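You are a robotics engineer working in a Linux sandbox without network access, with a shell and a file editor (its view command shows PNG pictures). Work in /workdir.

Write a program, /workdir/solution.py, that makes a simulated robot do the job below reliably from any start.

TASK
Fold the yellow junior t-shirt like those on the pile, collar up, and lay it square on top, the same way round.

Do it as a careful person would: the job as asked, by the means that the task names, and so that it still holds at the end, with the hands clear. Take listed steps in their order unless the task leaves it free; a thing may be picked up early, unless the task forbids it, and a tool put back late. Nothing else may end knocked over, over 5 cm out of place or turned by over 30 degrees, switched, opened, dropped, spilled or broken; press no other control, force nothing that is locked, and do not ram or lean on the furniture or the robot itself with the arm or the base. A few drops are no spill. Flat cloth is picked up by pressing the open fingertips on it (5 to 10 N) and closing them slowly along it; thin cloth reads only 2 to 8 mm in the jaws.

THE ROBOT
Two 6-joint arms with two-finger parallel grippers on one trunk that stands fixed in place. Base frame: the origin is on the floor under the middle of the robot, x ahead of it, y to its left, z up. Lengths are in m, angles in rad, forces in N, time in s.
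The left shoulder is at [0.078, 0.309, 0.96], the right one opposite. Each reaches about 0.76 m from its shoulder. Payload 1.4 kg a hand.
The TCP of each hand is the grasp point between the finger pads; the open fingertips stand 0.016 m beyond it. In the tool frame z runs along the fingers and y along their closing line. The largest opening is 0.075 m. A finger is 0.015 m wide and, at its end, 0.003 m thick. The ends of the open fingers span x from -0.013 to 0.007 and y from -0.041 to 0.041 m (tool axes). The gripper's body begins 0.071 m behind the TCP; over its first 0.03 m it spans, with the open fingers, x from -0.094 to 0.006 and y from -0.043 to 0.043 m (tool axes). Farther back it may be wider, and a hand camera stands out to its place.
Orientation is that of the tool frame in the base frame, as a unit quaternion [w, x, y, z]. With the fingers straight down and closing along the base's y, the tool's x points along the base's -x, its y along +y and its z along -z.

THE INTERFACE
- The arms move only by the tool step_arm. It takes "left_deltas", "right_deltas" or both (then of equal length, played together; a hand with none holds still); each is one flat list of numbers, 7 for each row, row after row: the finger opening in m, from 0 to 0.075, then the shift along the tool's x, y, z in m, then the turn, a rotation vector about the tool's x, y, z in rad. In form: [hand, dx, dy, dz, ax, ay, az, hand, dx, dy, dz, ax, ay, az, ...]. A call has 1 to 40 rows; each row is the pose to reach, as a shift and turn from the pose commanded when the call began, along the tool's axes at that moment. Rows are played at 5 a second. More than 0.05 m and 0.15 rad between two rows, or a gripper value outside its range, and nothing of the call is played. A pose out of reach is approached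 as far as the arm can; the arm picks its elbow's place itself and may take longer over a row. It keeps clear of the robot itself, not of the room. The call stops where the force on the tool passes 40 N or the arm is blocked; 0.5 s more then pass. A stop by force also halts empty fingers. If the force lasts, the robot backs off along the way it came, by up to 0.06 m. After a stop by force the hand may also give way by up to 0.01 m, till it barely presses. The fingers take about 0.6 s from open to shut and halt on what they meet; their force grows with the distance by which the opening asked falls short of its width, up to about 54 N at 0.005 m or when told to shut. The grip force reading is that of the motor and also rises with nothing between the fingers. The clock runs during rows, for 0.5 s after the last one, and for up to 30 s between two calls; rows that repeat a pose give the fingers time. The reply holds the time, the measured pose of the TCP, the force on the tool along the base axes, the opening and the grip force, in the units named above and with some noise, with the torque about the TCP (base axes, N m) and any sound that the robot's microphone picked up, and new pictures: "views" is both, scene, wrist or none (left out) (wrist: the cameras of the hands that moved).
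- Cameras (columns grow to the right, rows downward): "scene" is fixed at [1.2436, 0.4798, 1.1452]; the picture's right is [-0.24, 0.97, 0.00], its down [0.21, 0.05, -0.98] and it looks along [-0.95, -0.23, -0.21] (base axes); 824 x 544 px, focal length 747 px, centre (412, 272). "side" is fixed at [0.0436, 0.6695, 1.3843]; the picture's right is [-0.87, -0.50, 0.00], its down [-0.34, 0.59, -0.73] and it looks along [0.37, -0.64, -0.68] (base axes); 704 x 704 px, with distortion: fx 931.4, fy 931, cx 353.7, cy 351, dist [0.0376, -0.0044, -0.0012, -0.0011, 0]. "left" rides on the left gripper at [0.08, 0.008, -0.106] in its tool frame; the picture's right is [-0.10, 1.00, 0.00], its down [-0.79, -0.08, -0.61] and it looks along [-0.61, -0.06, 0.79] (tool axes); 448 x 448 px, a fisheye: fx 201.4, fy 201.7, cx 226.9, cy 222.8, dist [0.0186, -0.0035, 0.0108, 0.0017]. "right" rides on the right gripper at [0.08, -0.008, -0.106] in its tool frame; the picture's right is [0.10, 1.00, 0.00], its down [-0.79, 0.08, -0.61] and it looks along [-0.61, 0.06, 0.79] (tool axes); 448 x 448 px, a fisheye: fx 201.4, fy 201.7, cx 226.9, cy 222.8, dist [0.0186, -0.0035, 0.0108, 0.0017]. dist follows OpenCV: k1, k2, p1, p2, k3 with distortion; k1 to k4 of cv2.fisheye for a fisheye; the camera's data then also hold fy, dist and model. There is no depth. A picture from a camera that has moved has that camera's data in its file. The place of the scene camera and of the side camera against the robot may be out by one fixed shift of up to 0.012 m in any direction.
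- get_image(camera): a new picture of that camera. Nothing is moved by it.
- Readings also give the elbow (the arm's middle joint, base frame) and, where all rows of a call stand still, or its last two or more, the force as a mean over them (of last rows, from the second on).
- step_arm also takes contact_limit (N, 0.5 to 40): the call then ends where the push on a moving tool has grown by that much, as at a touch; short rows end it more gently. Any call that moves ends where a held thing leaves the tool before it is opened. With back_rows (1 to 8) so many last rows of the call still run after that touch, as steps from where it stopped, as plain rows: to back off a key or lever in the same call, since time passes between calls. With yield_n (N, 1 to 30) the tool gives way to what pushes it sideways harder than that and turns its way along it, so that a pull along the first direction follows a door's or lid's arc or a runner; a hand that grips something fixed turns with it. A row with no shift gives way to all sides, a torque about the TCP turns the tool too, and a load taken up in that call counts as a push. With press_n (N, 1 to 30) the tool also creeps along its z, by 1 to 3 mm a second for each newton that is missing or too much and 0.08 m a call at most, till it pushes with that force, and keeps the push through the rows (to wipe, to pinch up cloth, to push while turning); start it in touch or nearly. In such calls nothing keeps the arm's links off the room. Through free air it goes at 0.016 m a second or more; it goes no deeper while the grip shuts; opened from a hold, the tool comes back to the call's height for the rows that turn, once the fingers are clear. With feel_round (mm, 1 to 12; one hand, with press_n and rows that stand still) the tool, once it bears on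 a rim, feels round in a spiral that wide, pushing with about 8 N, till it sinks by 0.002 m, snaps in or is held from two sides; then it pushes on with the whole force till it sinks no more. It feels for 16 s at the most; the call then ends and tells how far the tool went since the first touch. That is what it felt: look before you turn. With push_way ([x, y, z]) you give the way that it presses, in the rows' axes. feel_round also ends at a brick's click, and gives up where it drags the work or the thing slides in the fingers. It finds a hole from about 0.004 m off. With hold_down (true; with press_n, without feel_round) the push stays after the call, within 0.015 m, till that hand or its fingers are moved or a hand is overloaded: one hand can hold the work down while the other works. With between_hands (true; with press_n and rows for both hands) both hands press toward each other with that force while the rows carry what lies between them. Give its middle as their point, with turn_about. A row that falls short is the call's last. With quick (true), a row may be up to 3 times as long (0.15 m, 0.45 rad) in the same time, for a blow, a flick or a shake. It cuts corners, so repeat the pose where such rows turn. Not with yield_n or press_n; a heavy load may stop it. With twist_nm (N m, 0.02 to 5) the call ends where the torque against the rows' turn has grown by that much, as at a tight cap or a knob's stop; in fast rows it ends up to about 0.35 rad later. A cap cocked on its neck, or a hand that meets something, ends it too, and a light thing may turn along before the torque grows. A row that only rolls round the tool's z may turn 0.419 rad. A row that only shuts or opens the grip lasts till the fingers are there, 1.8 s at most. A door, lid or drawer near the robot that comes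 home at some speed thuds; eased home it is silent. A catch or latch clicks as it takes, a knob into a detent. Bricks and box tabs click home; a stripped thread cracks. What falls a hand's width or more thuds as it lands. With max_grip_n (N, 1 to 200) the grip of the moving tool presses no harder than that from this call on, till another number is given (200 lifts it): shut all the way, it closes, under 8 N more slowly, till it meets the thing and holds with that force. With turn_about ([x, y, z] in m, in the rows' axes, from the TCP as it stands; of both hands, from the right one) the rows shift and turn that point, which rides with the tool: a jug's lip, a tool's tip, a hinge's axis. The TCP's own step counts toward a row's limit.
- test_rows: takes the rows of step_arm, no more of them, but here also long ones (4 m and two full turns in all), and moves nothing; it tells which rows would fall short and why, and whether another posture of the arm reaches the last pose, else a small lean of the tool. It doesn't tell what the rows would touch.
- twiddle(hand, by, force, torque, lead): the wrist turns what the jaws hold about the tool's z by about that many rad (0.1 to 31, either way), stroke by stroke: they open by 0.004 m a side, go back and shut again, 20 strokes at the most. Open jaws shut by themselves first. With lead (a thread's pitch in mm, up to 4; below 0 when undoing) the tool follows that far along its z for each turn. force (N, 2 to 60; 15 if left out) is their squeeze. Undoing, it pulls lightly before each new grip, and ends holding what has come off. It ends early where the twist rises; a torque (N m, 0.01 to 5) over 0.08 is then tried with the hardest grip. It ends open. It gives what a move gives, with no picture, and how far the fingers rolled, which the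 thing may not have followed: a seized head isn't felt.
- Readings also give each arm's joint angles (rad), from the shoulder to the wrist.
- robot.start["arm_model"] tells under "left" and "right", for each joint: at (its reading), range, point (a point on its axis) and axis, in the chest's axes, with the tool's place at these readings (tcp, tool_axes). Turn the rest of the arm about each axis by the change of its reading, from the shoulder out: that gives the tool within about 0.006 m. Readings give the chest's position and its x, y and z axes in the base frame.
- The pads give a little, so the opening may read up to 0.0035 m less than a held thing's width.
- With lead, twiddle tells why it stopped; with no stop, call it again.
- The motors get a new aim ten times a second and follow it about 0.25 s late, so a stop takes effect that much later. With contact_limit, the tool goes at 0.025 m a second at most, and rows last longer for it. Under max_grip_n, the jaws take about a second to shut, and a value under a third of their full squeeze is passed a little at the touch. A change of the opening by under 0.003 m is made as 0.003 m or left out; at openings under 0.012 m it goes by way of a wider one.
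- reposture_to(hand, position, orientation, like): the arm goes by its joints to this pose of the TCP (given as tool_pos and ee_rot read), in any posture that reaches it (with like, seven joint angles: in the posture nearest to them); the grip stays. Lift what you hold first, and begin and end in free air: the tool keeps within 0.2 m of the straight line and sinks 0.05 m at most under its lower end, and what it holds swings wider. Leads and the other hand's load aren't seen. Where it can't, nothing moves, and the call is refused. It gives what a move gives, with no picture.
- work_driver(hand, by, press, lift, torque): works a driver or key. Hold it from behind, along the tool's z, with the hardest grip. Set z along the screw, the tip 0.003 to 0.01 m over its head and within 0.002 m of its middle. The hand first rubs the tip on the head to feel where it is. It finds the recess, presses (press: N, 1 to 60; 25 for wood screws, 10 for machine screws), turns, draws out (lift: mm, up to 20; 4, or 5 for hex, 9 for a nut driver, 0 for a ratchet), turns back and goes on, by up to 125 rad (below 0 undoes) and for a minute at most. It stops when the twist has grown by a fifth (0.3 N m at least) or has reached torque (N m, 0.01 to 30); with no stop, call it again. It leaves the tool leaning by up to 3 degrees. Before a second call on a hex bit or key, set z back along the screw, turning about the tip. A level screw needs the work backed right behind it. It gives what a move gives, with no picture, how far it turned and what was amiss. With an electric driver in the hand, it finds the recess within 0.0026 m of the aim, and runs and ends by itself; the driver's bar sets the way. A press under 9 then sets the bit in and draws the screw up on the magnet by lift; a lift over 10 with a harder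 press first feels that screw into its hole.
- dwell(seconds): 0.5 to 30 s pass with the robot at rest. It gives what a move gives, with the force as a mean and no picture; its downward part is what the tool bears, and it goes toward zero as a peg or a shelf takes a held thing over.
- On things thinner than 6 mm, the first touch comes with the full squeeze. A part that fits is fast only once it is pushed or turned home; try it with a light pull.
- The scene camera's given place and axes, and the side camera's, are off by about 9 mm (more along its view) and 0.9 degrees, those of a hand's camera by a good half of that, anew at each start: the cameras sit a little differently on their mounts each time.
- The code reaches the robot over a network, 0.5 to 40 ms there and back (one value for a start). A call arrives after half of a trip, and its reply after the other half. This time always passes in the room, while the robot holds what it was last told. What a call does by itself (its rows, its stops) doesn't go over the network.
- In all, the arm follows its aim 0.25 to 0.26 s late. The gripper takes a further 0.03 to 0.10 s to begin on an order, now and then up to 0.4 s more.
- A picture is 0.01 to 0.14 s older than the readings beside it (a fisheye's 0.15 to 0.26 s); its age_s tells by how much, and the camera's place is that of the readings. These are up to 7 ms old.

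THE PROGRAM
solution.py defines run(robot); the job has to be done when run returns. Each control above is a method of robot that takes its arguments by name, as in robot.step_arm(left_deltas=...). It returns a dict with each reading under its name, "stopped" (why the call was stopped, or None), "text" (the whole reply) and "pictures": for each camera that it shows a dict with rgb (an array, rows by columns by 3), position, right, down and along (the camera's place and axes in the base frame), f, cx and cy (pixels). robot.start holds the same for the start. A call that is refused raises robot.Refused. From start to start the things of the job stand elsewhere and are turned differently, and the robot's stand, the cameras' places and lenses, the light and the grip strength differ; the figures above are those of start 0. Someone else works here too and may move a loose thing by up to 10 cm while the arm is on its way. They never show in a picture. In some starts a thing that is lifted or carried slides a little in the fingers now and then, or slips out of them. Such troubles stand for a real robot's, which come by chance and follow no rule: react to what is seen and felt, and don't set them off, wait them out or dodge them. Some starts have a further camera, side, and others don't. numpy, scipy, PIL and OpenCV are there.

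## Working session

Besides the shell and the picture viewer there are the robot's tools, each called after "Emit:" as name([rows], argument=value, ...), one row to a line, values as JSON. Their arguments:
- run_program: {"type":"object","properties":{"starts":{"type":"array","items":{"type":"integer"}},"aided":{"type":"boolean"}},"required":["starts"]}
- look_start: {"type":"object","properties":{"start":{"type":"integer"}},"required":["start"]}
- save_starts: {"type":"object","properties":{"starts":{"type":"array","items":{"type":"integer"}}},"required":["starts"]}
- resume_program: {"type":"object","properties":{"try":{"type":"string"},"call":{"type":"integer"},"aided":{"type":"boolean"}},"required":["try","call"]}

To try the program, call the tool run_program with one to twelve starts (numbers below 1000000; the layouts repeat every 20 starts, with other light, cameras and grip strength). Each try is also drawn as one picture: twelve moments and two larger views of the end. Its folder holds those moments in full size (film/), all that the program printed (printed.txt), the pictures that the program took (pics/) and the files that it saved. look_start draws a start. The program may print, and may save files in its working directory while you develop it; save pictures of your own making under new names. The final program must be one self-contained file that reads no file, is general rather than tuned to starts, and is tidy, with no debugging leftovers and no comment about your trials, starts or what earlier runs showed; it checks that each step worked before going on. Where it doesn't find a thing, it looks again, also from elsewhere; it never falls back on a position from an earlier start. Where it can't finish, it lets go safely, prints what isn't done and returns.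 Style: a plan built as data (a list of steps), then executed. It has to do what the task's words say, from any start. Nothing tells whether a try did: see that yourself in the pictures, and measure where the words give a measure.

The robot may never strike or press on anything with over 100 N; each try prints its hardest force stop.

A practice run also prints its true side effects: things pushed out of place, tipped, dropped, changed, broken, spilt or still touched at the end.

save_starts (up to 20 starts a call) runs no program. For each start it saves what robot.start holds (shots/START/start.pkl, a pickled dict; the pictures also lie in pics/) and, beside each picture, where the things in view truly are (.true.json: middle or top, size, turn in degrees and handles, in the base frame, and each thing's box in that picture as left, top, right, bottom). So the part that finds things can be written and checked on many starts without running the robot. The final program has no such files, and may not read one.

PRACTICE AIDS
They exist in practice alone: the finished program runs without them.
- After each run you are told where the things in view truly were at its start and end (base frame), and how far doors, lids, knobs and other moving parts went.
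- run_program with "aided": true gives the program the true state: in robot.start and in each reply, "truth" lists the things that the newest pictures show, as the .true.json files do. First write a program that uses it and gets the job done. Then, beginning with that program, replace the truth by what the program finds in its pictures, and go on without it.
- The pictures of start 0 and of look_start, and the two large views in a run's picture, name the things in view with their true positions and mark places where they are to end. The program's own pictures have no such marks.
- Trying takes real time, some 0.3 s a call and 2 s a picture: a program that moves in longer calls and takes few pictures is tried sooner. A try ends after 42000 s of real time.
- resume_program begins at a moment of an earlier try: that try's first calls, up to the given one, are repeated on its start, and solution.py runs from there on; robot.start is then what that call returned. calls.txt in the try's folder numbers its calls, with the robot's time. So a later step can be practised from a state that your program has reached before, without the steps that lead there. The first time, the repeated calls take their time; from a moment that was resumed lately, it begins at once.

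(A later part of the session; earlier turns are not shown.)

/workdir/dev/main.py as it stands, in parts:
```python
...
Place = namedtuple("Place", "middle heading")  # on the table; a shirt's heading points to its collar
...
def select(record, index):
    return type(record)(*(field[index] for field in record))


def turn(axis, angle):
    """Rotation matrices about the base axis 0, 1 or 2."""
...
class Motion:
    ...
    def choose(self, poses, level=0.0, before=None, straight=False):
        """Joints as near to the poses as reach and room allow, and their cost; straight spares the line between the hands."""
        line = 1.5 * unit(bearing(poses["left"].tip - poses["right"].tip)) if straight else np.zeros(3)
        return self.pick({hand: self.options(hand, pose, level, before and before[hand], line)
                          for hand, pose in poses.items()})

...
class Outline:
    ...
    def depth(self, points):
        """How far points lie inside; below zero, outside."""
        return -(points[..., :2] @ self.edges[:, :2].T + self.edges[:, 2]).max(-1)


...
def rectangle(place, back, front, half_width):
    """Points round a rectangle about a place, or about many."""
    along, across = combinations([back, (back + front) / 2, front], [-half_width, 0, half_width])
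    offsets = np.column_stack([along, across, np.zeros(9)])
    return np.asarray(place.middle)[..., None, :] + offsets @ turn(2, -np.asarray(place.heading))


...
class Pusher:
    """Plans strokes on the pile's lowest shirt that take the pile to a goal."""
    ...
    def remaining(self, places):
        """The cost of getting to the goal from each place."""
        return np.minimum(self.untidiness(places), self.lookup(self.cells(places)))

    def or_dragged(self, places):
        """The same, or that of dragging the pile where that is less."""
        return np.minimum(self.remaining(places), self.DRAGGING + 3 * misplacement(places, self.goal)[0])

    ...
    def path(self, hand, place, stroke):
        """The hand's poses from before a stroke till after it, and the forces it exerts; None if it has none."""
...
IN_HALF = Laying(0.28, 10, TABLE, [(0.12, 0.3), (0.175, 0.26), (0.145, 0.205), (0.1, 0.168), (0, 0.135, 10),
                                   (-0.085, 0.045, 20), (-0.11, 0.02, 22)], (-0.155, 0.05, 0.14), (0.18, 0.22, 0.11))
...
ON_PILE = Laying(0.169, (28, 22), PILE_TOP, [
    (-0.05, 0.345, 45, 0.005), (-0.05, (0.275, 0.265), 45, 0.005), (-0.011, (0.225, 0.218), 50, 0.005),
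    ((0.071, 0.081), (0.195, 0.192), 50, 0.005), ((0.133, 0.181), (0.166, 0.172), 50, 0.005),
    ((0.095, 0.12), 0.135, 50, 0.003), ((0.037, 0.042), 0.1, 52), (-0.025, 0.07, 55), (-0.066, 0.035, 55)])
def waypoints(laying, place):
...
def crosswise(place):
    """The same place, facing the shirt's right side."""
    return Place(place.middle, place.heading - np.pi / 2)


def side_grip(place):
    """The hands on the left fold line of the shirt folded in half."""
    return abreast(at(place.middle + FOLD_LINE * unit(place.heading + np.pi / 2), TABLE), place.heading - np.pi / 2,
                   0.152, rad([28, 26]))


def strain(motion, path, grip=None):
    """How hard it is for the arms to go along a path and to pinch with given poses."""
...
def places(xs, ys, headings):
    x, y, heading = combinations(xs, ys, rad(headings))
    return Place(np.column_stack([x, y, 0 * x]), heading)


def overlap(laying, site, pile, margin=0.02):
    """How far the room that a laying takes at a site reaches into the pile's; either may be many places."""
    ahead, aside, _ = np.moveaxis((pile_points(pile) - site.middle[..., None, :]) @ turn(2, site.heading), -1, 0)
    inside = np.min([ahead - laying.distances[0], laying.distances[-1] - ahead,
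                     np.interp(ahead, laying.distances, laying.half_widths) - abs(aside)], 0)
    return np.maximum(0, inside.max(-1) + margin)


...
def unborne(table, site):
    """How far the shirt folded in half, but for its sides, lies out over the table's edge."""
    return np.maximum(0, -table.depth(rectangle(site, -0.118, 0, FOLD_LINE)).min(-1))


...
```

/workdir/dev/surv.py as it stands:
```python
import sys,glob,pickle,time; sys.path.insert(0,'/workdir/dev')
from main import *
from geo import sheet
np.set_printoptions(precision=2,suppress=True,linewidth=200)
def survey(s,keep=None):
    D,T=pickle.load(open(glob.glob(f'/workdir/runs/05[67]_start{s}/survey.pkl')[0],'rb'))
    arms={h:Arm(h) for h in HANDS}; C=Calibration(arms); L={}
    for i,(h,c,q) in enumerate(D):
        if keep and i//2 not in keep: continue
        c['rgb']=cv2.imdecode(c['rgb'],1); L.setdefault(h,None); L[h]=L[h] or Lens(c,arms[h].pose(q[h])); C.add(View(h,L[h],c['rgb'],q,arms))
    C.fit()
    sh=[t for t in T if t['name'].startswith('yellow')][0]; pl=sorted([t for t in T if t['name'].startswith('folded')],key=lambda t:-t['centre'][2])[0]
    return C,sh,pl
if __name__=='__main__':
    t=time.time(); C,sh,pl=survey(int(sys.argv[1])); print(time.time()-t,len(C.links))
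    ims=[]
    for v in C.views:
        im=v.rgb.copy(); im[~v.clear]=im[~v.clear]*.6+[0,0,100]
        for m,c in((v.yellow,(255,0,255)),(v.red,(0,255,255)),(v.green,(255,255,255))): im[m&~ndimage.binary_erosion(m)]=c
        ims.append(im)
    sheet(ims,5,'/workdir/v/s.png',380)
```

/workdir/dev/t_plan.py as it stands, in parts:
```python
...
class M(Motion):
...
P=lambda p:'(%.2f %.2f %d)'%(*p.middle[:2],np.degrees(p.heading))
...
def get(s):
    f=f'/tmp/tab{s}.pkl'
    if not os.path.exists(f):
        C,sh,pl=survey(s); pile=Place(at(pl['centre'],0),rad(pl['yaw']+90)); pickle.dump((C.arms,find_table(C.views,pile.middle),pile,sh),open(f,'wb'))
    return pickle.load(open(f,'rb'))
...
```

View /workdir/v/s.png

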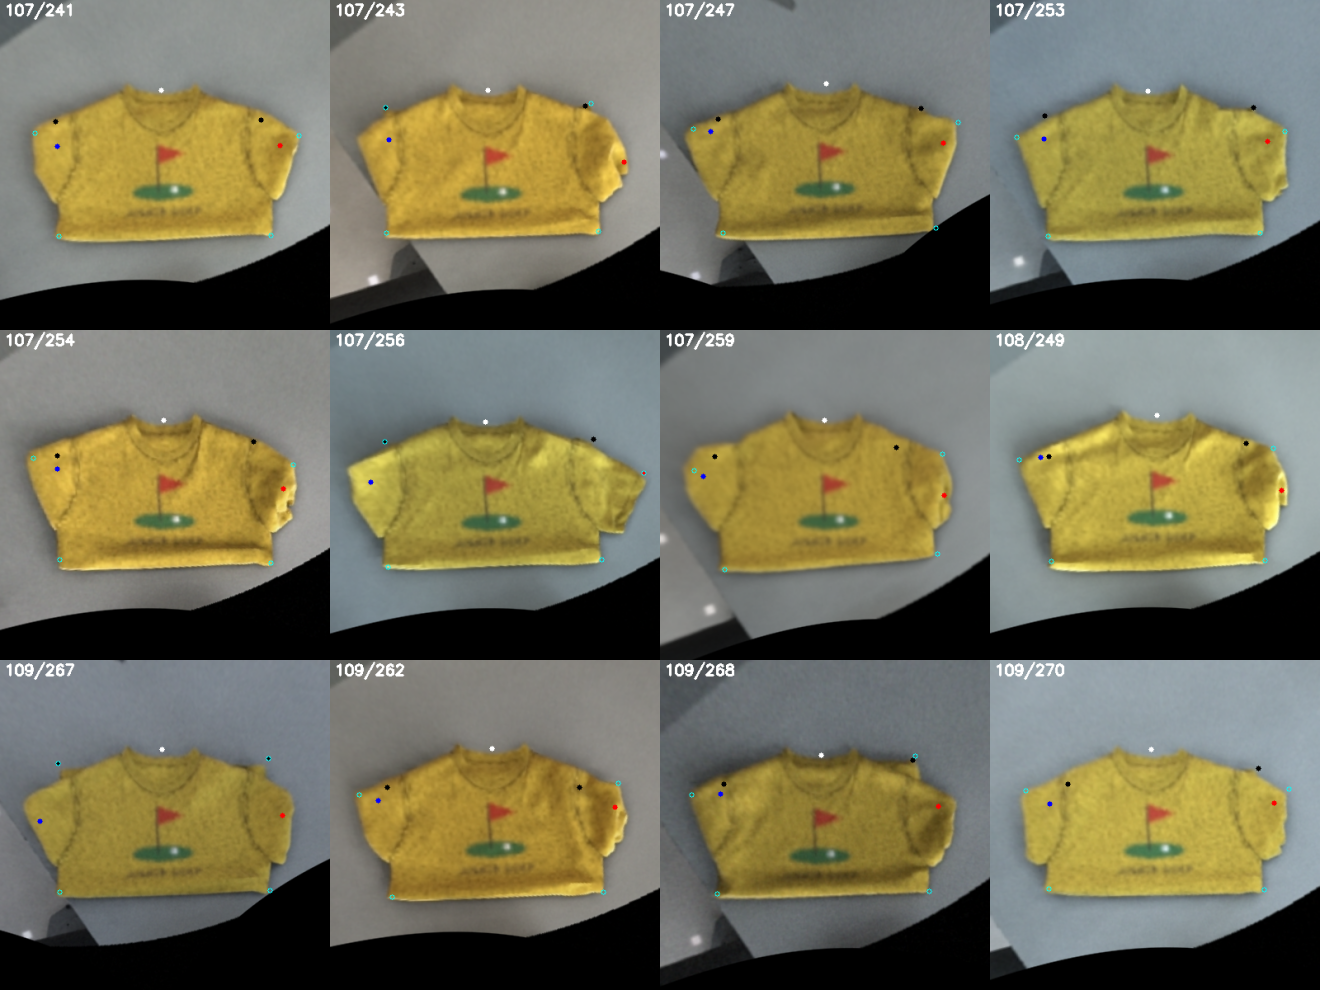

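```bash
cd /workdir/dev; cat > t_far2.py <<'E'
from t_plan import *
for n in map(int,sys.argv[1:]):
    arms,T,pile,sh=get(n); m=M(arms); print('LAYOUT',n,'edges',T.edges.round(2).tolist(),P(pile),'heap',sh['centre'])
    pu=Pusher(arms,T,pile,Pusher.LADEN); po=Pusher(arms,T,pile,Pusher.BARE,outward=True)
    halves = places(np.arange(0.41, 0.59, 0.025), np.arange(-0.08, 0.26, 0.02), [45, 55, 65, 75])
    overhang = np.maximum(0, -T.depth(rectangle(halves, -0.1, 0.2, 0.14)).min(1)); hc=30*overhang+7*(halves.heading-rad(52))**2; hc[(overhang>.04)|(unborne(T,halves)>0)]=np.inf
    for i in np.nonzero(np.isfinite(hc))[0]:
        s=select(halves,i); hc[i]+=strain(m,waypoints(IN_HALF._replace(width=0.315), s)[:1] + [waypoints(IN_HALF, s)[k] for k in (1, -1)],side_grip(s))
    for x in (.43,.46,.49,.52,.55,.58):
        B=places([x],np.arange(-.36,-.1,.02),[60,70,80,90,100]); R=[]
        for j in range(len(B.heading)):
            b=select(B,j); back=pu.remaining(select(b,None))[0]; out=po.or_dragged(select(b,None))[0]
            if back>5 or T.depth(b.middle)<.09: continue
            t=hc+80*overlap(IN_HALF,halves,b); k=t.argmin()
            if t[k]>3: continue
            mid,he=crosswise(b); path=waypoints(ON_PILE,Place(mid+turn(2,he)@[.006,-.016,0],he)); e=sum(m.choose(path[k],straight=True)[1] for k in(0,4,-1))
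            R.append(((back+out)/2+t[k]+e,P(b),'out %.1f back %.1f lay %.1f'%(out,back,e),'A',P(select(halves,k)),'%.2f'%t[k]))
        for r in sorted(R)[:2]: print('  %.2f'%r[0],*r[1:],flush=True)
E
(OMP_NUM_THREADS=1 python3 t_far2.py 4 18 > /tmp/a.txt & OMP_NUM_THREADS=1 python3 t_far2.py 6 > /tmp/b.txt; wait); cat /tmp/a.txt /tmp/b.txt
```

```text
LAYOUT 4 edges [[-0.72, -0.7, 0.21], [0.7, -0.72, -0.9], [-0.7, 0.72, -0.37], [0.72, 0.7, -0.97]] (0.69 -0.09 50) heap [0.45, 0.074, 0.77]
  3.88 (0.58 -0.16 100) out 2.4 back 2.5 lay 0.3 A (0.41 0.16 65) 1.13
  4.10 (0.58 -0.14 100) out 2.4 back 0.9 lay 0.2 A (0.41 0.16 65) 2.29
LAYOUT 18 edges [[-0.68, 0.73, -0.43], [0.73, 0.68, -0.92], [-0.73, -0.68, 0.18], [0.68, -0.73, -0.87]] (0.64 -0.13 71) heap [0.371, 0.094, 0.77]
  2.76 (0.55 -0.18 100) out 1.6 back 0.8 lay 0.1 A (0.41 0.16 65) 1.46
  2.81 (0.55 -0.18 90) out 1.5 back 0.8 lay 0.2 A (0.41 0.16 65) 1.46
  2.18 (0.58 -0.18 100) out 1.1 back 0.5 lay 0.3 A (0.41 0.14 65) 1.07
  2.39 (0.58 -0.20 100) out 1.1 back 0.6 lay 0.6 A (0.41 0.12 65) 0.93
LAYOUT 6 edges [[-0.73, -0.68, 0.22], [0.68, -0.73, -0.9], [-0.68, 0.73, -0.37], [0.73, 0.68, -0.96]] (0.69 0.01 31) heap [0.441, 0.092, 0.77]
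  4.37 (0.58 -0.16 100) out 2.6 back 1.3 lay 0.3 A (0.41 0.16 65) 2.14
  16.73 (0.58 -0.16 59) out 2.6 back 2.0 lay 11.9 A (0.41 0.14 65) 2.50
```

```bash
cd /workdir; ls; ls dev | head -100; wc -l src/*.py
```

```text
dev
pics
runs
shots
solution.py
src
start0
v
__pycache__
arm.py
build.py
cache_cal.pkl
cal.py
cal2.py
devrun.py
driver.py
ed.py
film.py
film2.py
final.py
final_097.py
final_107.py
final_110.py
fitclash.py
fitclash2.py
flat.py
fx.py
geo.py
hang.py
hang2.py
hauls.py
heap.py
hem.py
judge.py
laid.py
last.py
lay.py
lays.py
lip.py
main.py
mkcache.py
multi.py
orth.py
raw.py
relief.py
shape.py
shear.py
show.py
spy.py
src_070
src_082
src_085
src_090
src_095
src_096
src_097
src_107
src_108
src_109
src_110
src_planJ
st.py
st2.py
stage.py
states.py
stiff.py
strokes.py
surv.py
t_a.py
t_all.py
t_b.py
t_cal.py
t_cal2.py
t_cal3.py
t_clasp.py
t_cuff.py
t_drag.py
t_edge.py
t_ext.py
t_far.py
t_far2.py
t_fp.py
t_grip.py
t_h.py
t_hang.py
t_heap.py
t_heap2.py
t_knock.py
t_lay.py
t_lay2.py
t_map.py
t_mask.py
t_pinch.py
t_pinch2.py
t_plan.py
t_pr.py
t_prior.py
t_reg.py
t_rel.py
t_sh2.py
t_size.py
t_tab.py
t_ten.py
t_tie.py
t_tip.py
t_top.py
t_tw.py
t_var.py
  104 src/a_head.py
  456 src/b_arm.py
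  247 src/c_view.py
  231 src/d_find.py
  181 src/e_push.py
  144 src/f_site.py
  405 src/g_job.py
   50 src/h_plan.py
 1818 total
```

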